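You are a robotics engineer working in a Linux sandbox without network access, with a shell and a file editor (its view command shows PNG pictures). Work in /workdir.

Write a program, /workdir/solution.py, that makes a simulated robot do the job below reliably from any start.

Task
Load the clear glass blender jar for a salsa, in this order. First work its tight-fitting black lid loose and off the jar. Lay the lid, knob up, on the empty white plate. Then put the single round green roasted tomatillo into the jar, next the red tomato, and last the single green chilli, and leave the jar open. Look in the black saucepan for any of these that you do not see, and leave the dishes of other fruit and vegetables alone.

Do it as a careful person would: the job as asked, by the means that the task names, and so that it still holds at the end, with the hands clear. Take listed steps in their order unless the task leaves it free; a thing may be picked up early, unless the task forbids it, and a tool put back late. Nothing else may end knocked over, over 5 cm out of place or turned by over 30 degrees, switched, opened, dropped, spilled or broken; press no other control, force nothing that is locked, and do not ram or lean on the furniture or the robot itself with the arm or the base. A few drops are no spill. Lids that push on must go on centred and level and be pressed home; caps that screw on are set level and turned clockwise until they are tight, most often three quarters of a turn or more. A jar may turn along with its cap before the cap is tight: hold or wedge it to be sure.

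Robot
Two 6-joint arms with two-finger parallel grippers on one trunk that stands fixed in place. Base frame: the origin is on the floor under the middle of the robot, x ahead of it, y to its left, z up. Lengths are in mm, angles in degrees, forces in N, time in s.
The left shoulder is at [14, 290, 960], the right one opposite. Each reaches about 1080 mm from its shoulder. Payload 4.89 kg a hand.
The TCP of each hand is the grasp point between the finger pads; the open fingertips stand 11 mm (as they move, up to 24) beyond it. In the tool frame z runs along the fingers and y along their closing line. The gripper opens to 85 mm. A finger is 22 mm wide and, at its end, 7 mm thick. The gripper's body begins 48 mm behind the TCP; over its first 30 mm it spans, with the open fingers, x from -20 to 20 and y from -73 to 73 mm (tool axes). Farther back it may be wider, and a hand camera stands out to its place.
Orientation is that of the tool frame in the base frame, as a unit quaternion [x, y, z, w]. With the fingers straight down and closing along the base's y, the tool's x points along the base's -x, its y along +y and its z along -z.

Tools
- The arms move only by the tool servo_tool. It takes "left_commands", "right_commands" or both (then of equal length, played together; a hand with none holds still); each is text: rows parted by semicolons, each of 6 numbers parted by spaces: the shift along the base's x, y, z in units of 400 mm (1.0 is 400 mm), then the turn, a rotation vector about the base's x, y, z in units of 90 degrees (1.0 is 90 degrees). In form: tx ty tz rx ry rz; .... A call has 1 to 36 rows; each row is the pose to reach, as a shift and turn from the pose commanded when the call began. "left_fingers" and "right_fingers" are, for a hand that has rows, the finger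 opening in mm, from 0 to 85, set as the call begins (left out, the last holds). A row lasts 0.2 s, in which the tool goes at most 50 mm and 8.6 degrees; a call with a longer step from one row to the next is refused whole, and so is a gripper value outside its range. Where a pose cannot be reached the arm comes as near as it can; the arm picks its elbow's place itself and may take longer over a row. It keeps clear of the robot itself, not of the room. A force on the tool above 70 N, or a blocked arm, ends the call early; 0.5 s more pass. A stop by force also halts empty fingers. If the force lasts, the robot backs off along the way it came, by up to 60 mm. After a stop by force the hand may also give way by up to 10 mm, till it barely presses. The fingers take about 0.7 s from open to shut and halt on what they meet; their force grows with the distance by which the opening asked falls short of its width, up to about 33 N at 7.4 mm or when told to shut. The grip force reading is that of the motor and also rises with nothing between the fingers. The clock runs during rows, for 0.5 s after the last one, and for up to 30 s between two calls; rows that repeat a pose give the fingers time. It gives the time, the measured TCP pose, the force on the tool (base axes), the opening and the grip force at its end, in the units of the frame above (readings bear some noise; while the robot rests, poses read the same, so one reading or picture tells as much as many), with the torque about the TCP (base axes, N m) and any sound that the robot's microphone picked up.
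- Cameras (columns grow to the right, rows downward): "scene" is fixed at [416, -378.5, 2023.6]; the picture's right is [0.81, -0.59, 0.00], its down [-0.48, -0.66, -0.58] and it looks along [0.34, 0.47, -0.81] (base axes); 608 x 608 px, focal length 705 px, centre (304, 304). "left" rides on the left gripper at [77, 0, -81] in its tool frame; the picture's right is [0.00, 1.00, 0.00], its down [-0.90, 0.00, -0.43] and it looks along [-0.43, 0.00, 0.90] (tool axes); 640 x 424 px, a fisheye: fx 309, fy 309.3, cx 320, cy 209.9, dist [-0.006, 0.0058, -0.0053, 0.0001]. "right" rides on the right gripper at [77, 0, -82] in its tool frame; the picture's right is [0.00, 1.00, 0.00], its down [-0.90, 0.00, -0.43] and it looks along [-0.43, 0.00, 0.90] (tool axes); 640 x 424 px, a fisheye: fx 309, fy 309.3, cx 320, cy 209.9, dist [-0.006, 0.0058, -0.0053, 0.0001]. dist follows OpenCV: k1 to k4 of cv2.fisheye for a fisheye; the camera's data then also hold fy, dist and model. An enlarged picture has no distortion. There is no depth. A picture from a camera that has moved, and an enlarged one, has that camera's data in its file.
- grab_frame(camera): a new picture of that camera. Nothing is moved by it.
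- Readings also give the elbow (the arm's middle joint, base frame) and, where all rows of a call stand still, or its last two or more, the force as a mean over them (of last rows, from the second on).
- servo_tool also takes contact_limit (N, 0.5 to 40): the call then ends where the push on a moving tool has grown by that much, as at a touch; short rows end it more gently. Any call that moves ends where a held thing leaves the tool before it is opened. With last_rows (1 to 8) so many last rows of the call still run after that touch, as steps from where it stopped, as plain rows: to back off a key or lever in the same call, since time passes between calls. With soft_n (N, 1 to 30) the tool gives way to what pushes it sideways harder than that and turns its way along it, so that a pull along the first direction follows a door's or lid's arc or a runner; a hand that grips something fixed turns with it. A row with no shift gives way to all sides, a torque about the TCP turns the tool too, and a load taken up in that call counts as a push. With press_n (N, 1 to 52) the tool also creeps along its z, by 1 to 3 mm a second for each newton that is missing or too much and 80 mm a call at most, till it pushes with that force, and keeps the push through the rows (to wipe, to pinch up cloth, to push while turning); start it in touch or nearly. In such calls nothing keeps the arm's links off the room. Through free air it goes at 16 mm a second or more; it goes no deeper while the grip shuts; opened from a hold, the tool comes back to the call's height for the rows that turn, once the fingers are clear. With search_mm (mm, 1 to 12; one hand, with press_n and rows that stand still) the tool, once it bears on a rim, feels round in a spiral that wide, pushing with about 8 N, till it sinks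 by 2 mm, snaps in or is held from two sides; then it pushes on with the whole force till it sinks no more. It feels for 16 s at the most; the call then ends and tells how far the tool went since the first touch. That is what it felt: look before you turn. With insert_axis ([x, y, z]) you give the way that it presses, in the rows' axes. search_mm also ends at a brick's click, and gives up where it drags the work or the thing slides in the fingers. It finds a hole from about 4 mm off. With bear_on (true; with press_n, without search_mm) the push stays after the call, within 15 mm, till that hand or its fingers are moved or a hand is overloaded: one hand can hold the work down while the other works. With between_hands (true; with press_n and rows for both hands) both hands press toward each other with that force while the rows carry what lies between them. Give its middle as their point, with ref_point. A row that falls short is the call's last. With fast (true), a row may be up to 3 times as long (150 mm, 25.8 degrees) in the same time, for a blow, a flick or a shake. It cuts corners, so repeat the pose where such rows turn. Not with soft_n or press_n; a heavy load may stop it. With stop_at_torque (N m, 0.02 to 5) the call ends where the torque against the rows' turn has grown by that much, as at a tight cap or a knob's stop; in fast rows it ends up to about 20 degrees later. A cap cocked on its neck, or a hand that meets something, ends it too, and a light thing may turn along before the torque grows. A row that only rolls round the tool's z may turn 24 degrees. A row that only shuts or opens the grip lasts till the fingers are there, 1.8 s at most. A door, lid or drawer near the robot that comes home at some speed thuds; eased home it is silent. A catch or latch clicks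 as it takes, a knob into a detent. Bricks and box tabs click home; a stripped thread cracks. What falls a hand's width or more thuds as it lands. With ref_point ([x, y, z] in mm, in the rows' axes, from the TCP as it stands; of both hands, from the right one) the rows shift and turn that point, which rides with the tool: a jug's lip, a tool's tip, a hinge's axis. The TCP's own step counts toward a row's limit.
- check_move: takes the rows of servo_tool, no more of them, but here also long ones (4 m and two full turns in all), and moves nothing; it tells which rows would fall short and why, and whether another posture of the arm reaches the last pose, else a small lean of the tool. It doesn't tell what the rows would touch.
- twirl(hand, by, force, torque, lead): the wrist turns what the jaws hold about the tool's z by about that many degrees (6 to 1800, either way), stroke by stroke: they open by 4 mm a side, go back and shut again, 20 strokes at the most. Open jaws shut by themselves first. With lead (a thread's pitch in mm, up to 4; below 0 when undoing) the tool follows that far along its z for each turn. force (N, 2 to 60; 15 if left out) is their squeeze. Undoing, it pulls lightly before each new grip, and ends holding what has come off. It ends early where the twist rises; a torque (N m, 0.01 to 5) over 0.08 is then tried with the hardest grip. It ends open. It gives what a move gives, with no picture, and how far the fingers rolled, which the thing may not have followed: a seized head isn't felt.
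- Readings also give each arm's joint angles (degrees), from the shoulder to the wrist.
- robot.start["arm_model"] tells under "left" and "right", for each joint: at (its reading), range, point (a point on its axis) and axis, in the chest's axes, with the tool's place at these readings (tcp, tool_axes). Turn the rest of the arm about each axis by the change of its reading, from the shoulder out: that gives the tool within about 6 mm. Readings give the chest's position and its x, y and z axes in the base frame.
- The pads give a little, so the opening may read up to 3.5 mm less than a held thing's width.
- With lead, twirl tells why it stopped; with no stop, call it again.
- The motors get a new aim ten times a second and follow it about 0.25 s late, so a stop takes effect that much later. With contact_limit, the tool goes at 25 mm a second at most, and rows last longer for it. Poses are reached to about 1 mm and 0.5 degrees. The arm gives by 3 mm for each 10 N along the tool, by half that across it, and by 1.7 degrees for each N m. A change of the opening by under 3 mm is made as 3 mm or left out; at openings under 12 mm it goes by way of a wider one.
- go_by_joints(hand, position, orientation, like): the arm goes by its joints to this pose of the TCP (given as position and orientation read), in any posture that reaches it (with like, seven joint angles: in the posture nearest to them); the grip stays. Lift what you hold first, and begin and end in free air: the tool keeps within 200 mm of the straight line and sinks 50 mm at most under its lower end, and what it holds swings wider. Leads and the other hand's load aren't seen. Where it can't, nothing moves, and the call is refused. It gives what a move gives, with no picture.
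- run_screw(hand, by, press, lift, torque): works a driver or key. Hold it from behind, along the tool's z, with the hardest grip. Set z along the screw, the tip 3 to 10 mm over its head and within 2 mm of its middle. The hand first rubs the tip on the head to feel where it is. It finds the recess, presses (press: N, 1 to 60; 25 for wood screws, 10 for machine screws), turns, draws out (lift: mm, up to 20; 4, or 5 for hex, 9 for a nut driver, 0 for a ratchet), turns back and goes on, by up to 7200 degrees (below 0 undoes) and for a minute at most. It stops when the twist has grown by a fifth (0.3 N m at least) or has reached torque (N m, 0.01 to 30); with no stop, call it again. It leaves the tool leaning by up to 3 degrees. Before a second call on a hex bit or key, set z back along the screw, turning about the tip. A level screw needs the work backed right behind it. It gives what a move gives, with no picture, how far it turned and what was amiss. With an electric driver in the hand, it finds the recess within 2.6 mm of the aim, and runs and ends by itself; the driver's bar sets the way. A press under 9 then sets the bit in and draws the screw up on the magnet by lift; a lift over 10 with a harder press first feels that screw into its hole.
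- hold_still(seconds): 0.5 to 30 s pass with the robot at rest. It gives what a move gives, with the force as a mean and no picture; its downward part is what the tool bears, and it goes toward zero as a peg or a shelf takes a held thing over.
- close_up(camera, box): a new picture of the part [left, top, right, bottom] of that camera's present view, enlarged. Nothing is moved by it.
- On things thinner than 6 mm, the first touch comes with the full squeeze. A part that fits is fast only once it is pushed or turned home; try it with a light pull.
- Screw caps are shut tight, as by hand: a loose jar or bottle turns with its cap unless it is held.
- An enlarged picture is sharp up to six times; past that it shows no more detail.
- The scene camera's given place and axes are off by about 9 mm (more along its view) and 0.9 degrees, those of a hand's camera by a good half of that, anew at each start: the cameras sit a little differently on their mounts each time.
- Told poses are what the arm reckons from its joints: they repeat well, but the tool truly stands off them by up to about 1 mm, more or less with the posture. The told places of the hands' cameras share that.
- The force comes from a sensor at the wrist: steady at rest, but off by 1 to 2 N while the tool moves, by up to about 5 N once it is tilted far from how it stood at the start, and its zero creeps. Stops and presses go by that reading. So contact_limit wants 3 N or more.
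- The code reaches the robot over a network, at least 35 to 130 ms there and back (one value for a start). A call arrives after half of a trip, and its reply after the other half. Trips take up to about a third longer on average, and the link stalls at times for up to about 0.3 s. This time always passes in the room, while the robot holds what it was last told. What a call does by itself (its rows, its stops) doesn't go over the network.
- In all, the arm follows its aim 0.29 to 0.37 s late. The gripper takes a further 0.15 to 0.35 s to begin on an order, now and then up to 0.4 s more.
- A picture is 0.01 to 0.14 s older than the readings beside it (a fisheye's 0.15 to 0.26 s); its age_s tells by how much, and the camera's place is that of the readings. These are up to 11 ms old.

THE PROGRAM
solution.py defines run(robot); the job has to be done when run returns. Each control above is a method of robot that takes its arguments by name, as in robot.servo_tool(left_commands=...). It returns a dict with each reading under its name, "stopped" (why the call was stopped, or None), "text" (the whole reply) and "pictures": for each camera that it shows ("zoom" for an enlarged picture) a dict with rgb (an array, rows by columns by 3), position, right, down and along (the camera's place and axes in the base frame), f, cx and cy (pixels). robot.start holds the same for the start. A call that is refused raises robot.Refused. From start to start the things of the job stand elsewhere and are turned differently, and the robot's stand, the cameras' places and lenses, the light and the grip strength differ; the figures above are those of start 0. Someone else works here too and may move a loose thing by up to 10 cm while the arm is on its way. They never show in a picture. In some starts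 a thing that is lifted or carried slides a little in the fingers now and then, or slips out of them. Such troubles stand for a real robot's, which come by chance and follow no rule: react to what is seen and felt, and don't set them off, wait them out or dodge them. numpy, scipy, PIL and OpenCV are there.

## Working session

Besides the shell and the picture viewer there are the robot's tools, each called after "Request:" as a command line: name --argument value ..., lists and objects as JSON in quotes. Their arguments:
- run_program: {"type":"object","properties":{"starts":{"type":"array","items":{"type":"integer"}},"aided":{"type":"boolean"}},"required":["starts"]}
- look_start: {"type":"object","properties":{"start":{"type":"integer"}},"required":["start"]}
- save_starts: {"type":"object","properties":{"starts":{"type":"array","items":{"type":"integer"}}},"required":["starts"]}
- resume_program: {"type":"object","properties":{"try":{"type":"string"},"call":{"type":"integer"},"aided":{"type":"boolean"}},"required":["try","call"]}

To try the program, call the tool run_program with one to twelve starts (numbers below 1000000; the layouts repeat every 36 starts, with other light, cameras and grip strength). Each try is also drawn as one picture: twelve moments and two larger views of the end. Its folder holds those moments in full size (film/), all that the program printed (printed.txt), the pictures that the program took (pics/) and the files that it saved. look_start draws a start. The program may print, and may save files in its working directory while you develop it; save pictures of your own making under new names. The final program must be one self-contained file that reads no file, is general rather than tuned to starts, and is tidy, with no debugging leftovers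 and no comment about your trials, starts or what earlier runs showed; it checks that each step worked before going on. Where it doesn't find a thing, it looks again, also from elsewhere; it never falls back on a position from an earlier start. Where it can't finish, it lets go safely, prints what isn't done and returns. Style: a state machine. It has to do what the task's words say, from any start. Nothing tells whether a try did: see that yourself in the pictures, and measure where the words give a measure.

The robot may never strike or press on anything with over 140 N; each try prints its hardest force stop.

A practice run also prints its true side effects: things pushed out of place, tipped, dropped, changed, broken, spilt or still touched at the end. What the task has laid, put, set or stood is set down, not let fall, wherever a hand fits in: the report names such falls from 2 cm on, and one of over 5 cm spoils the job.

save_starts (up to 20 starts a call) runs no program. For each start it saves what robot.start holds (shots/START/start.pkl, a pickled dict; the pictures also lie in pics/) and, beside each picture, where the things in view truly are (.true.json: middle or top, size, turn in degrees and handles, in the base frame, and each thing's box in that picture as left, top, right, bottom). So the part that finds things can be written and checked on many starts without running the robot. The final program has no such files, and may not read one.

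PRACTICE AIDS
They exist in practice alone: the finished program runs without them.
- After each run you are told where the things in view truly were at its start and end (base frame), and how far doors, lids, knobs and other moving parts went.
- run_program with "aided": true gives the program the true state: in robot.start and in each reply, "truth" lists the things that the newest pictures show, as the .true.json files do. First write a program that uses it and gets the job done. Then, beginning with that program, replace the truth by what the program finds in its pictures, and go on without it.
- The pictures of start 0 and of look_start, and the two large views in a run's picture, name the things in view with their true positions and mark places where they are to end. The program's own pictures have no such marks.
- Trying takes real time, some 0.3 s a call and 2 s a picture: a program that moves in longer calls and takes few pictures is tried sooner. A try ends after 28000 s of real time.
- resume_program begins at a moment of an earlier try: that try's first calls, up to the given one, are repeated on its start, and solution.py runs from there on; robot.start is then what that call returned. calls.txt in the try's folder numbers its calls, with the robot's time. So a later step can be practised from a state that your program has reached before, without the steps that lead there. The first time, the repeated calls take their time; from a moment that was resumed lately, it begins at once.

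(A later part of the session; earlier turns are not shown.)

```bash
cd /workdir && cat dev/hook_log.py dev/hook_truth.py dev/util.py dev/geo.py dev/tile.py dev/mock.py; ls runs/016_start0 runs/016_start0/film; ls runs/016_start0/pics | head -50
```

```text
# ======================= DEV: logging =======================
import pickle as _pk, time as _tm, traceback as _tb
_N={TOMATILLO:'roasted tomatillo',TOMATO:'plum tomato',CHILLI:'jalapeno chilli'}
_print=print; _TR=[]
def print(*a,**k):
    _TR.append(' '.join(str(x) for x in a))
    if not _TR[-1].startswith(('  ','STATE')) or _MOCK: _print(*a,**k)
_MOCK=False
class _Rob:
    def __init__(s,r):
        s.r=r; s.start=r.start; s.Refused=r.Refused; s.n=0; s.truth={}; s.log=[]; s.clock=0; s.job=None; s.note(r.start,'start',{})
    def note(s,r,name,kw):
        s.clock=r.get('clock',s.clock); ch=[]
        for t in r.get('truth') or []:
            o=s.truth.get(t['name'])
            if o and 'yaw' in t and 'tilt' in t and t['name']!='lid' and 'centre' in t:
                d=np.linalg.norm(np.subtract(o['centre'],t['centre']))
                if d>2.5 or abs(wrap(o['yaw']-t['yaw']))>3 or abs(o['tilt']-t['tilt'])>1.5: ch.append('%s %s y%d t%d'%(t['name'].split()[-1],[int(v) for v in t['centre']],t['yaw'],t['tilt']))
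            s.truth[t['name']]=t
        e={'n':s.n,'name':name,'kw':{k:v for k,v in kw.items() if 'commands' not in k},'truth':dict(s.truth),'r':{k:v for k,v in r.items() if k not in('pictures','text','truth')}}
        s.log.append(e)
        if name=='servo_tool':
            h='left' if 'left_commands' in kw else 'right'
            print('  #%d %.1f %s rows%d'%(s.n,s.clock,h[0],kw[h+'_commands'].count(';')+1),e['kw'] or '',r[h+'_position'],'F',r[h+'_wrist_force'],'op',r[h+'_opening'],r[h+'_grip_force'],(r['stopped'] or '')[8:75],r.get('heard') or '',*(['|']+ch if ch else []))
        else: print('  #%d %s'%(s.n,name),*kw.values(),*(['|']+ch if ch else []))
    def __getattr__(s,name):
        f=getattr(s.r,name)
        def g(**kw):
            s.n+=1; r=f(**kw); s.note(r,name,kw); return r
        return g
_R=None
def _wrapstate(name):
    f=getattr(Job,name)
    def g(self,*a,**k):
        print('STATE',name,'t=%.0f'%_R.clock); return f(self,*a,**k)
    setattr(Job,name,g)
for _n in ('survey','slide_jar','turn_jar','pull_lid','take_lid','lay_lid','pick','deliver','set_down','turn_back','check','recover','give_up'): _wrapstate(_n)
_look0=Job.look
def _look(self,*cams):
    import copy,sys
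    out=[]
    for c in cams:
        out+=_look0(self,c)
        _R.log[-1].update(why=sys._getframe(1).f_code.co_name,readings={k:v for k,v in self.driver.readings.items() if k not in('pictures','text','truth','arm_model')},
            load={h:self.load(h) for h in HANDS},held=None if self.held is None else (self.held.hand,self.held.kind and self.held.kind.name,self.held.middle),loaded=[k.name for k in self.loaded],
            world={k:copy.deepcopy(getattr(self.world,k)) for k in ('jar','handle','knob','plate','pan','stove_edge')},items={k.name:(i.middle,i.yaw) for k,i in self.world.items.items()})
    return out
Job.look=_look
def run(robot):
    global _R
    _R=_Rob(robot); t=_tm.process_time()
    try:
        _R.job=Job(_R); _R.job.run()
    except Exception: print(_tb.format_exc())
    finally:
        _pk.dump(_R.log,open('log.pkl','wb'))
        print('END clock %.0f calls %d cpu %.0f troubles %d'%(_R.clock,_R.n,_tm.process_time()-t,_R.job.troubles))
        open('trace.txt','w').write('\n'.join(_TR)+'\n')


# ======================= DEV: truth instead of vision =======================
def _c(n): return np.array(_R.truth[n]['centre'],float) if n in _R.truth else None
def _jar():
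    t=_R.truth['blender jar']; h=np.array(t['handles'][0],float); return at_height(h-106.7*heading(t['yaw']),COUNTER_Z),t['yaw']
_OFF=[]
def _off():
    if not _OFF: _OFF.append(np.round((_c('plum tomato')-[851,-205,972])/50)*50)
    return _OFF[0]
def find_stove_edge(views): return -26+_off()[1]
def find_pan(views,world,near=None): return np.array([843,-247,947.])+_off()
def find_plate(views,world,near=None): return at_height(_c('enamel plate'),COUNTER_Z)
def find_knob(views,world,near=None): return np.array(_R.truth['blender lid']['handles'][0],float)
def find_jar(views,world,near=None): return _jar()[0]
def find_handle(views,world,near=None): return _jar()[1]
def find_item(kind,views,world,near=None):
    return Item(kind,_c(_N[kind]),_R.truth[_N[kind]]['yaw']) if _N[kind] in _R.truth else None
def is_in_jar(kind,views,world): return norm((_c(_N[kind])-_jar()[0])[:2])<60
def find_clutter(views,world):
    p=_R.start['pictures']['scene']; im=p['rgb'].astype(float)+4
    r,g,b=im[...,0],im[...,1],im[...,2]
    m=((r>1.9*g)&(g>1.25*b)&(r>70)).astype(int)
    X,Y=np.meshgrid(np.arange(1060,1150,4.)+_off()[0],np.arange(-100,600,4.)); sc=0
    for z in np.linspace(920,1170,12):
        for dx,dy in ((0,0),(20,0),(-20,0),(0,20),(0,-20)):
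            d=np.stack([X+dx,Y+dy,X*0+z],-1)-p['position']; zz=d@p['along']
            uv=np.stack([p['cx']+p['f']*(d@p['right'])/zz,p['cy']+p['f']*(d@p['down'])/zz],-1).round().astype(int)
            ok=(uv>=0).all(-1)&(uv<608).all(-1); uv=uv.clip(0,607)
            sc=sc+m[uv[...,1],uv[...,0]]*ok
    w=sc>=sc.max()-1; ob=np.array([X[w].mean(),Y[w].mean()])
    if sc.max()<5: ob=np.array([1100,400])+_off()[:2]
    return [(ob,45,1190),(ob+[55,-150],32,1100),(ob+[110,-200],32,1200),(ob+[30,110],45,1000),(ob+[20,190],55,1180)]
import pickle,numpy as np,json,cv2
def start(i): return pickle.load(open(f'/workdir/shots/{i}/start.pkl','rb'))
def truth(i):
    T={}
    for c in ('scene','left','right'):
        for t in json.load(open(f'/workdir/shots/{i}/pics/000_{c}.true.json'))['things']: T.setdefault(t['name'],t)
    return T
def off(i):
    t=np.array(truth(i)['plum tomato']['centre'])-[851,-205,972]
    return np.round(t/50)*50
def ray(p,u,v):
    d=np.array(p['along'])+np.array(p['right'])*(u-p['cx'])/p['f']+np.array(p['down'])*(v-p['cy'])/p['f']
    return d/np.linalg.norm(d)
def tri(obs):
    A=np.zeros((3,3));b=np.zeros(3);L=[]
    for i,u,v in obs:
        p=start(i)['pictures']['scene'];o=p['position']-off(i);d=ray(p,u,v)
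        M=np.eye(3)-np.outer(d,d);A+=M;b+=M@o;L.append((M,o))
    x=np.linalg.solve(A,b)
    return x.round(),[round(np.linalg.norm(M@(x-o))) for M,o in L]
import json,cv2,numpy as np,sys
sys.path.insert(0,'/workdir/dev')
from lib0 import *
def load(f):
    p=json.load(open(f[:-4]+'.json'));p={k:(np.array(v) if isinstance(v,list) else v) for k,v in p.items()}
    p['rgb']=cv2.imread(f)[:,:,::-1].copy();return p
def ortho(p,o,ex,ey,w,h,sc):
    g=np.stack(np.meshgrid(np.arange(w*sc)/sc,np.arange(h*sc)/sc),-1)
    X=np.asarray(o,float)+g[...,:1]*np.asarray(ex,float)+g[...,1:]*np.asarray(ey,float)
    uv=project(p,X).astype(np.float32)
    return cv2.remap(p['rgb'],uv[...,0],uv[...,1],cv2.INTER_CUBIC)
def gam(im,g=0.55): return (255*(im/255.)**g).astype(np.uint8)
def grid(im,sc,step,x0,y0,sx=1,sy=1):
    im=im.copy();h,w=im.shape[:2]
    for i in range(0,int(w/sc),step):
        im[:,int(i*sc)]=im[:,int(i*sc)]*0.6+np.array([0,100,100]);cv2.putText(im,str(x0+sx*i),(int(i*sc)+1,10),0,0.33,(255,255,0))
    for i in range(0,int(h/sc),step):
        im[int(i*sc)]=im[int(i*sc)]*0.6+np.array([0,100,100]);cv2.putText(im,str(y0+sy*i),(1,int(i*sc)-1),0,0.33,(255,255,0))
    return im
import sys,cv2,numpy as np
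# tile.py out cols scale files...
out,cols,sc=sys.argv[1],int(sys.argv[2]),float(sys.argv[3])
ims=[]
for f in sys.argv[4:]:
    im=cv2.imread(f); im=cv2.resize(im,None,fx=sc,fy=sc,interpolation=cv2.INTER_AREA if sc<1 else cv2.INTER_CUBIC)
    cv2.putText(im,'/'.join(f.split('/')[-3::2])[:-4],(4,14),0,0.45,(0,255,255),1); ims.append(im)
H=max(i.shape[0] for i in ims);W=max(i.shape[1] for i in ims)
rows=(len(ims)+cols-1)//cols
C=np.zeros((rows*H,cols*W,3),np.uint8)
for k,im in enumerate(ims): C[k//cols*H:k//cols*H+im.shape[0],k%cols*W:k%cols*W+im.shape[1]]=im
cv2.imwrite(out,C)
import sys,copy,io,contextlib,os,time; sys.path.insert(0,'/workdir/dev')
import util, numpy as np, glob
src=''.join(open(f).read() for f in sorted(glob.glob('/workdir/src/[a-g]_*.py')))+open('/workdir/dev/hook_log.py').read()+open('/workdir/dev/hook_truth.py').read()
src+='''
Eyes.look=lambda s,c,b: s.driver.robot.grab_frame(camera=c)
_MOCK=True
Eyes.first_look=lambda s,b: None
Eyes.calibrate=lambda *a,**k: None
'''
os.makedirs('/tmp/mock',exist_ok=True); open('/tmp/mock/sol.py','w').write(src)
class Mock:
    class Refused(Exception): pass
    def __init__(s,i,M):
        s.M=M; s.start=util.start(i); s.T=copy.deepcopy(util.truth(i)); s.start['truth']=copy.deepcopy(list(s.T.values()))
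        s.r={k:v for k,v in s.start.items() if k not in('pictures','truth')}; s.att={}; s.lidon=True; s.clock=0
    def pose(s,h): return np.array(s.r[h+'_position']),s.M['Rotation'].from_quat(s.r[h+'_orientation']).as_matrix()
    def reply(s):
        s.r['clock']=s.clock; return {**copy.deepcopy(s.r),'truth':copy.deepcopy(list(s.T.values()))}
    def grab_frame(s,camera): return {'pictures':{camera:None},'truth':copy.deepcopy(list(s.T.values()))}
    def hold_still(s,seconds): return s.reply()
    def servo_tool(s,**kw):
        M=s.M; Rot=M['Rotation']; h='left' if 'left_commands' in kw else 'right'
        rows=np.array([[float(v) for v in r.split()] for r in kw[h+'_commands'].split(';')]); assert len(rows)<=36
        p,R=s.pose(h); P=np.vstack([p,p+rows[:,:3]*400]); Q=np.concatenate([[R],Rot.from_rotvec(rows[:,3:]*90,degrees=True).as_matrix()@R])
        assert np.linalg.norm(np.diff(P,axis=0),axis=1).max()<=50, np.linalg.norm(np.diff(P,axis=0),axis=1)
        assert M['turn_between'](Q[1:],Q[:-1]).max()<=8.6, M['turn_between'](Q[1:],Q[:-1])
        q=M['joints_for'](h,P,Q); assert np.isfinite(q).all() and (np.abs(q[:,5])<175).all(), q
        s.clock+=0.2*len(rows)+0.8+(np.linalg.norm(P[-1]-p)/25 if 'contact_limit' in kw else 0)
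        f=kw.get(h+'_fingers')
        if f is not None:
            w=None; name=None
            J=s.T['blender jar']; ax=np.array(J['handles'][0])-106.7*M['heading'](J['yaw'])
            for n,wd,c in (('blender lid',39.5,s.T['blender lid']['handles'][0]),('blender jar',16,J['handles'][0]),('roasted tomatillo',36,None),('plum tomato',46.5,None),('jalapeno chilli',26,None)):
                c=s.T[n]['centre'] if c is None else c
                if np.linalg.norm(p-c)<25: w,name=wd,n
            if w is None and abs(np.linalg.norm((p-ax)[:2])-70)<7 and 1110<p[2]<1146: w,name=6,'blender jar'
            if w is not None and f<w: s.r[h+'_opening']=w; s.r[h+'_grip_force']=min(25,3*(w-f)); s.att[h]=name
            else:
                s.r[h+'_opening']=f; s.r[h+'_grip_force']=0; n=s.att.pop(h,None)
                if n and 'blender' not in n and s.T[n]['centre'][2]>1050: s.T[n]['centre'][2]=940
        P1,Q1=P[-1].copy(),Q[-1]
        if 'contact_limit' in kw and h in s.att and P1[2]<990: P1[2]+=6
        D=Q1@R.T; names=[s.att[h]] if h in s.att else []
        if names==['blender lid'] and s.lidon:
            if len(s.att)==2 and P1[2]>p[2]+10: s.lidon=False
            else: names.append('blender jar')
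        for n in names:
            t=s.T[n]; t['centre']=list(P1+D@(np.array(t['centre'])-p)); t['yaw']=M['bearing'](D@M['heading'](t['yaw']))
            if 'handles' in t: t['handles']=[list(P1+D@(np.array(t['handles'][0])-p))]
        s.r[h+'_position']=[round(float(v),1) for v in P1]; s.r[h+'_orientation']=list(Rot.from_matrix(Q1).as_quat())
        q=M['joints_for'](h,P1,Q1); s.r[h+'_joint angles']=[q[0],q[1],0,*q[2:]]
        return s.reply()
os.chdir('/tmp/mock')
for i in ([int(a) for a in sys.argv[1:]] or range(36)):
    M={'__name__':'__main__'}; exec(compile(src,'/tmp/mock/sol.py','exec'),M); m=Mock(i,M); b=io.StringIO()
    with contextlib.redirect_stdout(b): M['run'](m)
    o=b.getvalue(); open(f'/tmp/mock/{i}.txt','w').write(o)
    L=o.splitlines()
    print(i,' '.join(l.split()[1] for l in L if l.startswith('STATE'))[:260]); print('    ',*[l for l in L if not l.startswith(('STATE','  #'))][-6:],sep=' / ',flush=True)
runs/016_start0:
calls.txt
film
film.png
log.pkl
pics
printed.txt
solution.py
trace.txt

runs/016_start0/film:
00_0s.png
01_20s.png
02_48s.png
03_70s.png
04_92s.png
05_120s.png
06_151s.png
07_188s.png
08_238s.png
09_273s.png
10_296s.png
11_319s.png
000_left.json
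000_left.png
000_right.json
000_right.png
000_scene.json
000_scene.png
004_left.json
004_left.png
005_right.json
005_right.png
006_scene.json
006_scene.png
010_left.json
010_left.png
018_left.json
018_left.png
021_left.json
021_left.png
029_left.json
029_left.png
034_right.json
034_right.png
041_left.json
041_left.png
057_left.json
057_left.png
058_right.json
058_right.png
059_scene.json
059_scene.png
065_left.json
065_left.png
069_right.json
069_right.png
079_right.json
079_right.png
082_left.json
082_left.png
083_right.json
083_right.png
084_scene.json
084_scene.png
094_left.json
094_left.png
105_left.json
105_left.png
109_left.json
109_left.png
114_right.json
114_right.png
```

```bash
cd /workdir && cut -c1-220 runs/016_start0/trace.txt | head -170
```

```text
  #0 start
STATE survey t=0
  #1 2.8 l rows10 {'left_fingers': 85.0} [629.9, 329.5, 1369.7] F [0.0, 0.1, -0.1] op 85.1 0.0  
  #2 5.6 r rows10 {'right_fingers': 85.0} [689.8, -190.6, 1369.6] F [-0.5, 0.5, 0.3] op 85.1 0.1  
  #3 grab_frame left
  #4 grab_frame right
  #5 grab_frame scene
STATE turn_jar t=6
  #6 9.5 r rows10 {'right_fingers': 85.0} [499.8, -448.9, 1340.1] F [-0.1, 0.3, 0.3] op 85.1 0.1  
  #7 12.8 l rows13 {'left_fingers': 85.0} [941.6, 92.1, 1217.4] F [0.9, 0.4, -0.2] op 85.1 0.1  
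  #8 grab_frame left
  #9 17.2 l rows4 {'contact_limit': 6.0} [1014.6, 98.2, 1174.3] F [1.0, 0.4, -0.7] op 85.1 0.1  
  #10 19.6 l rows1 {'left_fingers': 0.0} [1014.7, 97.9, 1174.8] F [0.2, -1.1, -0.4] op 38.7 31.5  
  #11 22.7 l rows12  [1016.6, 103.9, 1174.3] F [-0.8, -2.1, -0.4] op 38.7 31.2   | jar [1033, 78, 1017] y-62 t0 lid [1022, 100, 1150] y-62 t0
  #12 24.2 l rows1 {'left_fingers': 85.0} [1016.6, 103.9, 1174.4] F [-0.8, -1.2, -0.5] op 84.8 0.0  
  #13 26.0 l rows5  [963.6, 156.3, 1217.5] F [-1.0, -0.6, -0.3] op 84.8 0.1  
  #14 grab_frame left
STATE turn_jar t=26
  #15 27.3 r rows2 {'right_fingers': 85.0} [500.3, -450.3, 1340.2] F [-0.5, 0.5, 0.0] op 85.1 0.0  
  #16 30.1 l rows10 {'left_fingers': 85.0} [941.9, 86.1, 1217.2] F [1.3, 0.8, -0.5] op 84.8 0.0  
  #17 grab_frame left
  #18 34.6 l rows5 {'contact_limit': 6.0} [1014.9, 98.6, 1174.7] F [1.3, 0.6, -0.5] op 84.8 0.2  
  #19 37.2 l rows1 {'left_fingers': 0.0} [1015.1, 98.5, 1175.1] F [0.2, -1.4, -0.3] op 38.7 31.5  
  #20 40.6 l rows13  [1016.5, 105.2, 1174.6] F [-1.2, -2.7, 0.2] op 38.7 31.6   | jar [1009, 80, 1018] y-119 t0 lid [1021, 101, 1150] y-119 t0
  #21 42.1 l rows1 {'left_fingers': 85.0} [1016.7, 105.7, 1175.1] F [-1.9, -0.8, -0.2] op 85.1 0.0  
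  #22 43.8 l rows5  [966.9, 159.1, 1216.3] F [-1.0, -0.5, -0.6] op 85.1 0.0  
  #23 grab_frame left
STATE pull_lid t=44
  #24 48.1 l rows17 {'left_fingers': 85.0} [499.3, 469.5, 1340.2] F [1.1, 0.5, -0.5] op 85.1 0.0  
  #25 53.5 r rows23 {'right_fingers': 55.0} [927.3, -63.9, 1099.1] F [-0.1, 0.3, 2.2] op 55.2 0.1  
  #26 grab_frame right
  #27 54.7 r rows2  [933.7, -55.9, 1092.2] F [-0.4, 0.2, 1.8] op 55.2 0.1  
  #28 58.7 r rows4 {'contact_limit': 6.0} [967.0, 2.6, 1054.0] F [0.0, 0.0, 2.0] op 55.2 0.1  
  #29 60.6 r rows1 {'right_fingers': 0.0} [967.0, 2.5, 1054.1] F [0.1, 0.0, 2.4] op 15.7 32.3  
  #30 65.0 l rows17 {'left_fingers': 85.0} [946.2, 128.0, 1216.5] F [-0.2, -0.3, -0.4] op 85.1 0.0  
  #31 grab_frame left
  #32 69.3 l rows4 {'contact_limit': 6.0} [1013.8, 103.5, 1175.6] F [-0.3, -0.9, -0.5] op 85.1 0.1  
  #33 hold_still 0.5
  #34 72.1 l rows1 {'left_fingers': 0.0} [1013.3, 102.8, 1175.9] F [-2.6, -2.0, -0.2] op 39.2 32.3  
  #35 74.4 l rows8  [1013.9, 103.7, 1197.3] F [-0.2, -0.4, -0.4] op 39.2 32.2  pop | lid [1022, 102, 1172] y-119 t1
  #36 hold_still 0.5
  #37 77.0 r rows1 {'right_fingers': 55.0} [967.3, 2.1, 1054.0] F [0.4, 0.6, 1.9] op 55.2 0.1  
  #38 78.3 l rows3  [1013.3, 102.9, 1231.1] F [0.1, -0.2, -1.1] op 39.2 32.9   | lid [1022, 101, 1205] y-119 t1
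  #39 80.0 r rows5  [929.3, -65.4, 1098.9] F [0.9, 0.5, 1.6] op 55.2 0.1  
STATE lay_lid t=80
  #40 84.3 l rows17  [847.4, 630.9, 1012.7] F [2.0, 0.5, -0.2] op 39.2 32.8   | jar [1089, 114, 1017] y-116 t0 lid [849, 640, 986] y-29 t0
  #41 90.0 r rows25 {'right_fingers': 85.0} [678.3, -8.2, 1339.9] F [0.4, 0.5, 0.9] op 85.1 0.1  
  #42 91.8 r rows5  [620.1, -19.5, 1370.1] F [0.0, 0.6, 0.9] op 85.1 0.1  
  #43 grab_frame left
  #44 grab_frame right
  #45 grab_frame scene
  #46 93.5 l rows4  [847.1, 630.7, 971.2] F [2.3, 0.4, 0.6] op 39.2 32.9   | lid [849, 639, 945] y-29 t0
  #47 95.9 l rows10 {'contact_limit': 3.5} [846.8, 629.8, 952.8] F [2.0, 0.9, 1.9] op 39.2 32.7 in row 9 (left hand): the force on the tool changed by as much as w  | lid [849, 638, 927] y-29 t0
  #48 97.2 l rows1 {'left_fingers': 69.2} [846.8, 629.8, 952.9] F [2.3, 1.2, 1.1] op 68.8 0.1  
  #49 99.0 l rows5  [831.9, 589.4, 1038.0] F [1.8, 0.8, 0.8] op 68.8 0.1  
  #50 grab_frame left
STATE pick t=99
  #51 103.1 l rows15 {'left_fingers': 85.0} [499.4, 469.7, 1339.7] F [0.7, 0.6, -0.1] op 84.8 0.2  
  #52 107.5 r rows16 {'right_fingers': 59.0} [920.5, -267.5, 1062.5] F [-0.6, 0.5, -0.3] op 59.2 0.1  
  #53 grab_frame right
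  #54 112.0 r rows4 {'contact_limit': 6.0} [937.6, -283.4, 975.9] F [-0.7, 0.4, -0.3] op 59.2 0.0  
  #55 113.3 r rows1 {'right_fingers': 42.3} [937.6, -283.4, 975.9] F [-0.6, 0.3, -0.2] op 41.9 0.1  
  #56 114.9 r rows1 {'right_fingers': 39.3} [937.6, -283.4, 975.9] F [-1.0, 0.1, -0.1] op 39.2 0.0  
  #57 116.5 r rows1 {'right_fingers': 36.3} [937.6, -283.4, 976.0] F [-0.7, 0.0, -0.3] op 36.8 0.5  
  #58 117.8 r rows1 {'right_fingers': 33.3} [937.6, -283.3, 976.2] F [-0.6, 0.2, 0.0] op 36.0 8.0  
  #59 119.6 r rows5  [920.3, -267.4, 1062.1] F [-0.4, 0.0, -1.0] op 36.0 8.1   | tomatillo [920, -270, 1050] y-93 t29
STATE deliver t=120
  #60 123.7 r rows16  [983.8, 81.3, 1191.6] F [-0.8, 0.1, 0.3] op 36.0 8.2   | tomatillo [995, 86, 1186] y-30 t32
  #61 grab_frame right
Could not put it into the jar: the right hand cannot reach it.
STATE recover t=124
STATE survey t=124
  #62 125.9 l rows7 {'left_fingers': 85.0} [630.3, 330.1, 1369.6] F [0.1, 0.7, -0.4] op 84.8 0.0  
  #63 grab_frame left
  #64 grab_frame right
  #65 grab_frame scene
STATE deliver t=126
STATE set_down t=126
  #66 129.2 r rows11  [805.4, 132.8, 988.8] F [-0.1, 0.5, 0.4] op 36.0 8.2   | tomatillo [808, 133, 976] y-14 t28
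  #67 130.7 r rows4  [805.1, 133.4, 947.4] F [-0.2, 0.4, 0.5] op 36.0 8.2   | tomatillo [807, 133, 935] y-14 t28
  #68 133.4 r rows10 {'contact_limit': 3.5} [804.9, 133.2, 926.1] F [-0.1, 0.3, 1.3] op 36.0 8.1 in row 10 (right hand): the force on the tool changed by as much as  | tomatillo [807, 133, 913] y-14 t29
  #69 134.9 r rows1 {'right_fingers': 50.0} [804.9, 133.2, 926.1] F [-0.4, 0.4, 0.8] op 49.9 0.0  
  #70 136.4 r rows4  [804.8, 133.2, 985.8] F [-0.1, 0.4, 0.1] op 49.9 0.1  
STATE pick t=136
  #71 142.2 r rows22 {'right_fingers': 85.0} [500.4, -449.7, 1340.0] F [-0.1, 0.4, -0.3] op 84.8 0.0  
  #72 145.9 l rows13 {'left_fingers': 59.0} [798.7, 137.4, 1013.3] F [0.2, 0.9, 1.0] op 58.9 0.0  
  #73 grab_frame left
  #74 150.5 l rows4 {'contact_limit': 6.0} [806.2, 133.7, 923.6] F [0.3, 0.3, 0.6] op 58.9 0.0  
  #75 151.9 l rows1 {'left_fingers': 42.3} [806.2, 133.7, 923.7] F [0.7, 0.4, 0.6] op 42.9 0.1  
  #76 153.4 l rows1 {'left_fingers': 39.3} [806.2, 133.7, 923.6] F [0.3, 0.5, 0.7] op 38.7 0.1  
  #77 155.0 l rows1 {'left_fingers': 36.3} [806.2, 133.8, 923.9] F [0.5, 0.3, 1.7] op 36.0 0.5  
  #78 156.6 l rows1 {'left_fingers': 33.3} [806.4, 134.1, 924.0] F [0.9, 1.9, 3.3] op 35.2 4.7  
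  #79 157.9 l rows1 {'left_fingers': 30.299999999999997} [805.9, 133.4, 924.1] F [0.6, 0.3, 2.8] op 34.7 12.4  
  #80 159.7 l rows5  [799.4, 136.4, 1012.0] F [0.2, 0.2, -0.4] op 34.7 12.1   | tomatillo [801, 137, 1001] y-14 t29
STATE deliver t=160
  #81 163.1 l rows12  [1059.2, 146.6, 1191.3] F [-0.3, -0.8, -0.8] op 34.7 12.3   | tomatillo [1069, 145, 1189] y-4 t58
  #82 grab_frame left
  #83 165.4 l rows3 {'contact_limit': 6.0} [1060.2, 146.2, 1158.5] F [-0.2, -0.4, 0.3] op 34.7 13.0   | tomatillo [1070, 145, 1156] y-4 t58
  #84 166.7 l rows1 {'left_fingers': 48.7} [1060.1, 146.2, 1158.5] F [0.1, -0.2, 0.3] op 48.3 0.1  thud | tomatillo [1122, 120, 940] y56 t88
  #85 168.0 l rows3  [1059.8, 146.6, 1191.9] F [0.2, -0.1, -0.7] op 48.3 0.0   | tomatillo [1119, 138, 937] y79 t145
  #86 grab_frame left
STATE pick t=168
  #87 173.2 l rows20 {'left_fingers': 85.0} [500.1, 470.2, 1339.6] F [0.6, 0.6, -0.2] op 85.1 0.0  
  #88 177.4 r rows16 {'right_fingers': 70.0} [895.8, -221.7, 1067.9] F [0.2, 0.1, 0.5] op 70.1 0.0  
  #89 grab_frame right
  #90 182.0 r rows4 {'contact_limit': 6.0} [901.2, -206.6, 980.1] F [-0.3, 0.2, 0.8] op 70.1 0.1  
  #91 183.3 r rows1 {'right_fingers': 53.3} [901.2, -206.6, 980.1] F [-0.6, 0.0, 1.0] op 54.1 0.0  
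  #92 184.9 r rows1 {'right_fingers': 50.3} [901.2, -206.6, 980.1] F [-0.6, 0.1, 0.7] op 50.9 0.0  
  #93 186.5 r rows1 {'right_fingers': 47.3} [901.2, -206.5, 980.1] F [-0.5, 0.0, 0.9] op 48.0 0.8  
  #94 188.4 r rows1 {'right_fingers': 44.3} [901.2, -206.6, 980.5] F [-0.2, 0.2, 3.4] op 46.1 4.6  
  #95 189.7 r rows1 {'right_fingers': 41.3} [900.9, -206.4, 980.8] F [0.0, 0.0, 4.1] op 44.8 11.5  
  #96 191.5 r rows5  [896.3, -221.5, 1066.7] F [-0.1, 0.5, -0.3] op 44.8 11.0   | tomato [897, -220, 1058] y-96 t67
STATE deliver t=192
STATE set_down t=192
  #97 194.7 r rows12  [807.1, 103.2, 994.2] F [-0.1, -0.2, -0.2] op 44.8 11.1   | tomato [808, 104, 986] y-116 t67
  #98 196.3 r rows4  [805.4, 102.3, 951.4] F [-0.2, 0.0, 0.0] op 44.8 10.4   | tomato [806, 103, 943] y-116 t67
  #99 198.8 r rows10 {'contact_limit': 3.5} [807.1, 102.5, 930.6] F [-0.4, 0.0, 1.3] op 44.8 11.1 in row 10 (right hand): the force on the tool changed by as much as  | tomato [808, 103, 922] y-116 t67
  #100 200.2 r rows1 {'right_fingers': 58.8} [807.1, 102.5, 930.6] F [-0.3, 0.1, 0.9] op 58.9 0.1  
  #101 201.7 r rows4  [807.2, 102.7, 990.5] F [-0.3, 0.2, 0.3] op 58.9 0.1  
STATE pick t=202
  #102 207.2 r rows21 {'right_fingers': 85.0} [499.7, -449.9, 1340.0] F [-0.6, 0.1, 0.1] op 84.8 0.1  
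  #103 212.1 l rows19 {'left_fingers': 70.0} [804.1, 96.1, 1018.7] F [0.7, 0.2, 0.0] op 70.4 0.2  
  #104 grab_frame left
  #105 216.7 l rows4 {'contact_limit': 6.0} [808.3, 102.2, 930.2] F [0.5, 0.5, 0.5] op 70.4 0.0  
  #106 218.0 l rows1 {'left_fingers': 53.3} [808.4, 102.4, 930.2] F [0.8, 0.5, 0.8] op 53.1 0.0  
  #107 219.6 l rows1 {'left_fingers': 50.3} [808.4, 102.3, 930.2] F [1.0, 0.1, 0.6] op 50.4 0.0  
  #108 221.2 l rows1 {'left_fingers': 47.3} [808.4, 102.3, 930.3] F [0.7, 0.0, 1.2] op 47.7 0.8  
  #109 222.5 l rows1 {'left_fingers': 44.3} [808.4, 102.3, 930.7] F [0.9, 0.3, 3.1] op 45.6 5.4  
  #110 224.2 l rows5  [804.4, 94.9, 1018.8] F [0.6, 0.1, -0.7] op 45.6 4.3   | tomato [804, 96, 1010] y-116 t67
STATE deliver t=224
  #111 228.8 l rows18  [1068.6, 145.4, 1196.5] F [-0.3, -0.2, -0.2] op 45.6 5.2   | tomato [1077, 144, 1195] y-78 t102
  #112 grab_frame left
  #113 230.8 l rows3 {'contact_limit': 6.0} [1068.2, 144.6, 1172.6] F [0.2, -0.4, -0.6] op 45.6 5.0   | tomato [1076, 143, 1171] y-78 t102
  #114 232.2 l rows1 {'left_fingers': 59.6} [1068.2, 144.6, 1172.6] F [0.5, -0.3, 0.1] op 60.0 0.1  thud | tomatillo [1123, 137, 937] y71 t149 tomato [1084, 123, 950] y-60 t129
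  #115 233.5 l rows3  [1069.0, 145.5, 1196.8] F [0.2, -0.5, -0.3] op 60.0 0.1  
  #116 grab_frame left
STATE pick t=234
  #117 237.6 l rows13 {'left_fingers': 56.0} [927.1, 269.2, 1016.9] F [0.0, 0.1, 0.8] op 56.0 0.2  
  #118 grab_frame left
  #119 242.2 l rows4 {'contact_limit': 6.0} [935.2, 270.2, 926.9] F [0.1, 0.6, 0.7] op 56.0 0.0  
  #120 243.8 l rows1 {'left_fingers': 32.3} [935.2, 270.3, 926.9] F [0.0, 0.3, 0.7] op 32.0 0.1  
  #121 245.3 l rows1 {'left_fingers': 29.299999999999997} [935.2, 270.2, 926.9] F [0.1, 0.2, 0.8] op 29.1 0.2  
  #122 246.9 l rows1 {'left_fingers': 26.299999999999997} [935.2, 270.3, 926.9] F [0.2, 0.5, 0.8] op 25.9 0.0  
  #123 248.5 l rows1 {'left_fingers': 23.299999999999997} [935.2, 270.3, 927.0] F [-0.1, 0.6, 1.0] op 25.3 4.3  
  #124 249.8 l rows1 {'left_fingers': 20.299999999999997} [935.2, 270.3, 927.1] F [0.4, 0.3, 1.1] op 24.8 13.2  
  #125 251.6 l rows5  [927.2, 270.0, 1017.1] F [-0.2, 0.9, 0.5] op 24.8 12.9   | chilli [928, 272, 1001] y-8 t6
STATE deliver t=252
  #126 255.6 l rows14  [1061.4, 146.1, 1188.3] F [-0.2, 0.1, -0.5] op 24.8 13.1   | chilli [1076, 144, 1182] y-16 t56
  #127 grab_frame left
  #128 257.7 l rows3 {'contact_limit': 6.0} [1061.7, 146.9, 1161.4] F [-0.2, 0.4, -0.8] op 24.8 13.4   | chilli [1076, 145, 1155] y-16 t56
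  #129 259.0 l rows1 {'left_fingers': 38.8} [1061.7, 146.8, 1161.3] F [-0.1, 0.2, -0.7] op 38.4 0.0  thud | chilli [1102, 160, 940] y-13 t140
  #130 260.4 l rows3  [1061.3, 146.1, 1188.5] F [0.4, -0.1, -1.2] op 38.4 0.1  
  #131 grab_frame left
STATE turn_back t=260
Could not turn the jar back: the left hand cannot reach it.
STATE recover t=260
STATE survey t=260
  #132 264.2 l rows15 {'left_fingers': 85.0} [629.8, 330.5, 1370.0] F [1.2, 0.6, -0.3] op 85.1 0.2  
  #133 267.0 r rows10 {'right_fingers': 85.0} [689.9, -190.2, 1369.9] F [-0.8, -0.2, 0.5] op 84.8 0.0  
  #134 grab_frame left
  #135 grab_frame right
  #136 grab_frame scene
STATE turn_back t=267
  #137 270.0 r rows10 {'right_fingers': 85.0} [500.2, -450.3, 1340.2] F [-0.5, 0.3, 0.4] op 84.8 0.1  
Could not turn the jar back: the left hand cannot reach it.
STATE recover t=270
STATE survey t=270
  #138 272.8 r rows10 {'right_fingers': 85.0} [690.2, -189.9, 1369.6] F [-0.8, -0.3, 0.4] op 84.8 0.0  
  #139 grab_frame left
  #140 grab_frame right
```

```bash
cd /workdir && cat runs/016_start0/printed.txt | cut -c1-300 | tail -20; echo; cut -c1-240 runs/016_start30/trace.txt | head -150
```

```text
Could not put it into the jar: the right hand cannot reach it.
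Could not turn the jar back: the left hand cannot reach it.
Could not turn the jar back: the left hand cannot reach it.
Could not turn the jar back: the left hand cannot reach it.
Could not turn the jar back: the left hand cannot reach it.
Could not turn the jar back: the left hand cannot reach it.
Could not turn the jar back: the left hand cannot reach it.
Could not turn the jar back: the left hand cannot reach it.
Could not turn the jar back: the left hand cannot reach it.
Could not turn the jar back: the left hand cannot reach it.
Could not turn the jar back: the left hand cannot reach it.
The jar is loaded and open.
END clock 319 calls 178 cpu 10 troubles 0

  #0 start
STATE survey t=0
  #1 2.8 l rows10 {'left_fingers': 85.0} [629.7, 329.9, 1370.2] F [-0.2, -0.5, -1.3] op 85.1 0.0  
  #2 5.6 r rows10 {'right_fingers': 85.0} [689.8, -190.4, 1369.6] F [-1.0, -0.1, 1.7] op 85.1 0.1  
  #3 grab_frame left
  #4 grab_frame right
  #5 grab_frame scene
STATE turn_jar t=6
  #6 9.8 r rows10 {'right_fingers': 85.0} [500.2, -450.0, 1340.3] F [-1.0, -0.1, 1.2] op 85.1 0.0  
  #7 12.5 l rows8 {'left_fingers': 85.0} [751.1, 123.2, 1258.9] F [0.4, 0.3, -1.7] op 85.1 0.1  
  #8 grab_frame left
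  #9 17.3 l rows4 {'contact_limit': 6.0} [780.3, 118.8, 1178.9] F [-0.3, 0.2, -1.0] op 85.1 0.1  
  #10 19.1 l rows1 {'left_fingers': 0.0} [780.2, 118.7, 1179.1] F [-0.7, 0.2, -0.6] op 39.5 22.9  
  #11 22.3 l rows12  [782.3, 120.5, 1178.5] F [0.8, -2.5, -1.2] op 39.5 22.5   | jar [788, 94, 1018] y-78 t0 lid [784, 117, 1150] y-78 t0
  #12 23.9 l rows1 {'left_fingers': 85.0} [782.3, 120.8, 1178.4] F [-0.1, -0.5, -1.2] op 84.7 0.0  
  #13 25.7 l rows5  [768.4, 146.3, 1259.2] F [0.2, -0.9, -1.4] op 84.7 0.1  
  #14 grab_frame left
STATE pull_lid t=26
  #15 29.4 l rows13 {'left_fingers': 85.0} [500.2, 469.6, 1339.5] F [0.2, 0.2, -1.5] op 84.7 0.0  
  #16 33.9 r rows18 {'right_fingers': 55.0} [817.2, -70.5, 1098.6] F [3.8, -1.9, 3.7] op 55.1 0.0  
  #17 grab_frame right
  #18 35.2 r rows2  [816.8, -57.4, 1092.7] F [4.4, -2.1, 3.8] op 55.1 0.1  
  #19 39.2 r rows4 {'contact_limit': 6.0} [806.5, 7.4, 1054.1] F [4.0, -2.2, 4.1] op 55.1 0.0  
  #20 41.0 r rows1 {'right_fingers': 0.0} [806.5, 7.3, 1054.2] F [3.4, -3.2, 4.6] op 15.6 22.8  
  #21 44.9 l rows13 {'left_fingers': 85.0} [753.6, 131.0, 1258.9] F [-0.1, -0.5, -1.2] op 84.7 0.1  
  #22 grab_frame left
  #23 49.5 l rows4 {'contact_limit': 6.0} [781.6, 118.9, 1179.4] F [0.6, -0.1, -1.1] op 84.7 0.0  
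  #24 hold_still 0.5
  #25 52.7 l rows1 {'left_fingers': 0.0} [781.4, 118.7, 1179.6] F [-0.9, -0.4, -0.6] op 39.5 22.7  
  #26 55.0 l rows8  [781.7, 118.2, 1200.7] F [0.3, -0.4, -2.3] op 39.5 22.9  pop | lid [784, 117, 1171] y-78 t0
  #27 hold_still 0.5
  #28 57.8 r rows1 {'right_fingers': 55.0} [806.2, 7.1, 1054.3] F [4.9, -1.5, 3.8] op 55.1 0.0  
  #29 59.2 l rows3  [781.2, 118.7, 1234.8] F [0.7, -0.1, -2.2] op 39.5 23.1   | lid [783, 117, 1206] y-78 t0
  #30 61.0 r rows5  [818.8, -69.0, 1098.9] F [4.4, -1.0, 3.8] op 55.1 0.1  
STATE lay_lid t=61
  #31 64.3 l rows12  [881.7, 364.3, 1017.2] F [0.1, -0.5, -2.2] op 39.5 23.1   | lid [884, 362, 988] y-88 t0
  #32 69.9 r rows24 {'right_fingers': 85.0} [620.1, -20.3, 1370.3] F [1.0, -0.7, 1.3] op 85.1 0.0  
  #33 grab_frame left
  #34 grab_frame right
  #35 grab_frame scene
  #36 71.8 l rows4  [881.4, 363.8, 974.7] F [0.0, -0.5, -1.8] op 39.5 23.1   | lid [884, 362, 945] y-88 t0
  #37 74.4 l rows10 {'contact_limit': 3.5} [881.6, 364.0, 955.8] F [0.3, -0.5, -0.2] op 39.5 22.9 in row 9 (left hand): the force on the tool changed by as much as w  | lid [884, 362, 927] y-88 t0
  #38 75.8 l rows1 {'left_fingers': 69.5} [881.6, 364.0, 955.8] F [0.4, -0.6, -0.9] op 69.2 0.1  
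  #39 77.8 l rows6  [867.9, 374.2, 1062.5] F [0.8, -0.2, -1.7] op 69.2 0.1  
  #40 grab_frame left
STATE pick t=78
  #41 82.6 l rows14 {'left_fingers': 85.0} [500.1, 469.8, 1340.2] F [0.4, 0.2, -1.4] op 85.1 0.1  
  #42 87.0 r rows16 {'right_fingers': 59.0} [918.4, -268.9, 1062.3] F [-1.8, 0.4, 0.6] op 59.3 0.0  
  #43 grab_frame right
  #44 91.8 r rows4 {'contact_limit': 6.0} [937.0, -283.1, 975.2] F [-0.6, 0.2, 0.7] op 59.3 0.1  
  #45 93.4 r rows1 {'right_fingers': 42.3} [937.0, -283.1, 975.2] F [-1.1, 0.3, 1.0] op 42.2 0.0  
  #46 95.1 r rows1 {'right_fingers': 39.3} [937.0, -283.1, 975.1] F [-1.0, 0.3, 0.6] op 39.1 0.1  
  #47 96.8 r rows1 {'right_fingers': 36.3} [937.0, -283.1, 975.2] F [-1.0, 0.1, 0.8] op 36.5 0.3  
  #48 98.8 r rows1 {'right_fingers': 33.3} [936.9, -283.1, 975.3] F [-1.2, 0.3, 1.0] op 36.1 4.9  
  #49 100.8 r rows1 {'right_fingers': 30.299999999999997} [936.9, -283.0, 975.4] F [-0.8, 0.1, 1.0] op 35.7 13.0  
  #50 102.6 r rows5  [918.7, -268.2, 1061.8] F [-1.2, 0.3, -0.3] op 35.7 12.6   | tomatillo [920, -271, 1050] y-93 t29
STATE deliver t=103
  #51 106.8 r rows13  [778.8, 115.8, 1196.9] F [-1.4, -0.5, 1.5] op 35.3 12.5   | tomatillo [783, 115, 1186] y-51 t12
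  #52 grab_frame right
  #53 110.4 r rows4 {'contact_limit': 6.0} [779.3, 116.4, 1136.2] F [-1.3, -0.3, 1.8] op 35.3 12.3   | tomatillo [783, 116, 1125] y-51 t12
  #54 112.2 r rows1 {'right_fingers': 49.7} [779.3, 116.4, 1136.3] F [-1.4, -0.3, 1.7] op 50.2 0.1  thud | tomatillo [768, 98, 935] y-34 t164
  #55 113.8 r rows4  [779.6, 117.2, 1196.6] F [-1.7, -0.1, 1.8] op 50.2 0.2  
  #56 grab_frame right
STATE pick t=114
  #57 119.3 r rows17 {'right_fingers': 70.0} [896.6, -221.6, 1068.4] F [0.8, 0.0, 1.2] op 69.9 0.0  
  #58 grab_frame right
  #59 124.0 r rows4 {'contact_limit': 6.0} [900.6, -206.5, 980.0] F [0.9, 0.0, 1.9] op 69.9 0.0  
  #60 125.5 r rows1 {'right_fingers': 53.3} [900.6, -206.5, 980.0] F [1.0, -0.1, 2.0] op 54.0 0.1  
  #61 127.1 r rows1 {'right_fingers': 50.3} [900.6, -206.5, 979.9] F [0.7, 0.0, 1.9] op 50.9 0.0  
  #62 128.8 r rows1 {'right_fingers': 47.3} [900.6, -206.5, 980.0] F [0.6, -0.3, 1.8] op 47.9 0.0  
  #63 130.9 r rows1 {'right_fingers': 44.3} [900.5, -206.5, 980.3] F [0.7, 0.1, 4.4] op 46.4 3.8  
  #64 133.0 r rows1 {'right_fingers': 41.3} [900.5, -206.6, 980.5] F [0.9, -0.3, 2.6] op 45.2 10.0  
  #65 134.8 r rows5  [896.0, -220.6, 1067.0] F [0.6, -0.4, -0.6] op 45.2 9.6   | tomato [897, -219, 1059] y-95 t67
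STATE deliver t=135
  #66 139.2 r rows13  [783.4, 112.9, 1202.7] F [1.6, -0.7, 1.8] op 44.8 9.5   | tomato [785, 117, 1195] y-117 t67
  #67 grab_frame right
  #68 143.1 r rows4 {'contact_limit': 6.0} [783.0, 113.9, 1132.4] F [2.2, -0.7, 2.5] op 44.8 9.2   | tomato [784, 118, 1124] y-117 t67
  #69 144.5 r rows1 {'right_fingers': 59.2} [783.0, 113.9, 1132.4] F [2.1, -0.9, 3.5] op 58.9 0.0  thud | tomatillo [767, 99, 935] y-27 t164 tomato [784, 138, 952] y159 t127
  #70 146.3 r rows5  [782.6, 114.0, 1202.6] F [1.6, -0.4, 2.8] op 58.9 0.1  
  #71 grab_frame right
STATE pick t=146
  #72 152.6 r rows21 {'right_fingers': 85.0} [499.9, -449.7, 1340.2] F [-0.8, 0.3, 1.7] op 84.7 0.1  
  #73 157.7 l rows20 {'left_fingers': 56.0} [964.9, 165.4, 970.5] F [-1.3, -1.7, -2.9] op 56.2 0.1  
  #74 grab_frame left
  #75 162.5 l rows4 {'contact_limit': 6.0} [978.9, 89.1, 924.6] F [-0.8, -2.0, -3.0] op 56.2 0.0  
  #76 163.9 l rows1 {'left_fingers': 32.3} [978.9, 89.1, 924.6] F [-0.7, -2.4, -3.1] op 32.3 0.1   | chilli [981, 80, 911] y-95 t7
  #77 165.6 l rows1 {'left_fingers': 29.299999999999997} [978.9, 89.1, 924.7] F [-0.7, -2.1, -3.0] op 29.6 0.3   | chilli [981, 80, 911] y-91 t6
  #78 167.0 l rows1 {'left_fingers': 26.299999999999997} [978.9, 89.1, 924.7] F [-0.8, -2.5, -2.8] op 25.5 1.9   | chilli [982, 79, 911] y-82 t6
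  #79 168.2 l rows1 {'left_fingers': 23.299999999999997} [978.9, 89.2, 924.7] F [-0.8, -2.5, -2.9] op 25.1 4.9  
  #80 170.3 l rows1 {'left_fingers': 20.299999999999997} [978.9, 89.2, 924.7] F [-0.9, -2.2, -3.2] op 24.7 11.7  
  #81 172.1 l rows5  [965.1, 164.7, 970.3] F [-1.1, -2.6, -3.7] op 24.7 11.5   | chilli [969, 155, 956] y-80 t6
STATE deliver t=172
  #82 176.3 l rows18  [849.0, 84.3, 1258.5] F [-0.1, -1.3, -2.4] op 18.2 0.0 in row 11 (left hand): the held thing left the tool; the commanded  thud, thud | chilli [859, 60, 911] y-167 t13
Could not put it into the jar: the load has left the fingers.
STATE recover t=176
STATE survey t=176
  #83 181.1 l rows20 {'left_fingers': 85.0} [630.0, 330.3, 1369.8] F [0.2, 0.3, -2.0] op 85.1 0.0   | chilli [863, 52, 912] y-171 t54
  #84 184.0 r rows10 {'right_fingers': 85.0} [689.8, -190.2, 1369.7] F [-1.3, -0.6, 1.4] op 84.7 0.0  
  #85 grab_frame left
  #86 grab_frame right
  #87 grab_frame scene
STATE pick t=184
  #88 188.3 r rows10 {'right_fingers': 85.0} [499.9, -449.8, 1340.2] F [-1.2, -0.1, 1.4] op 84.7 0.0  
Could not pick an ingredient up: the left hand cannot reach it.
STATE recover t=188
STATE survey t=188
  #89 192.2 r rows10 {'right_fingers': 85.0} [690.1, -190.3, 1370.6] F [-1.1, -0.3, 1.6] op 84.7 0.1  
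  #90 grab_frame left
  #91 grab_frame right
  #92 grab_frame scene
STATE pick t=192
  #93 196.6 r rows10 {'right_fingers': 85.0} [500.0, -450.0, 1339.4] F [-1.0, 0.5, 0.9] op 84.7 0.1  
Could not pick an ingredient up: the left hand cannot reach it.
STATE recover t=197
STATE survey t=197
  #94 200.6 r rows10 {'right_fingers': 85.0} [690.3, -189.9, 1370.1] F [-1.4, -0.1, 1.2] op 84.7 0.0  
  #95 grab_frame left
  #96 grab_frame right
  #97 grab_frame scene
STATE pick t=201
  #98 205.0 r rows10 {'right_fingers': 85.0} [499.9, -449.7, 1340.0] F [-0.9, 0.2, 1.4] op 84.7 0.0  
Could not pick an ingredient up: the left hand cannot reach it.
STATE recover t=205
STATE survey t=205
  #99 208.9 r rows10 {'right_fingers': 85.0} [689.8, -190.7, 1369.8] F [-1.4, -0.6, 2.0] op 84.7 0.1  
  #100 grab_frame left
  #101 grab_frame right
  #102 grab_frame scene
STATE pick t=209
  #103 213.2 r rows10 {'right_fingers': 85.0} [499.9, -449.6, 1340.1] F [-1.1, -0.3, 1.6] op 84.7 0.1  
Could not pick an ingredient up: the left hand cannot reach it.
STATE recover t=213
STATE survey t=213
  #104 217.1 r rows10 {'right_fingers': 85.0} [690.5, -189.4, 1369.8] F [-1.1, -0.5, 1.2] op 84.7 0.1  
  #105 grab_frame left
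  #106 grab_frame right
  #107 grab_frame scene
STATE pick t=217
  #108 221.4 r rows10 {'right_fingers': 85.0} [499.5, -450.2, 1339.8] F [-0.9, 0.3, 1.5] op 84.7 0.1  
Could not pick an ingredient up: the left hand cannot reach it.
STATE recover t=221
STATE survey t=221
  #109 225.7 r rows10 {'right_fingers': 85.0} [690.3, -190.7, 1370.4] F [-1.0, -0.7, 1.9] op 84.7 0.0  
  #110 grab_frame left
  #111 grab_frame right
  #112 grab_frame scene
STATE pick t=226
  #113 230.0 r rows10 {'right_fingers': 85.0} [500.0, -449.0, 1339.9] F [-1.1, -0.1, 1.2] op 84.7 0.0  
Could not pick an ingredient up: the left hand cannot reach it.
STATE recover t=230
```

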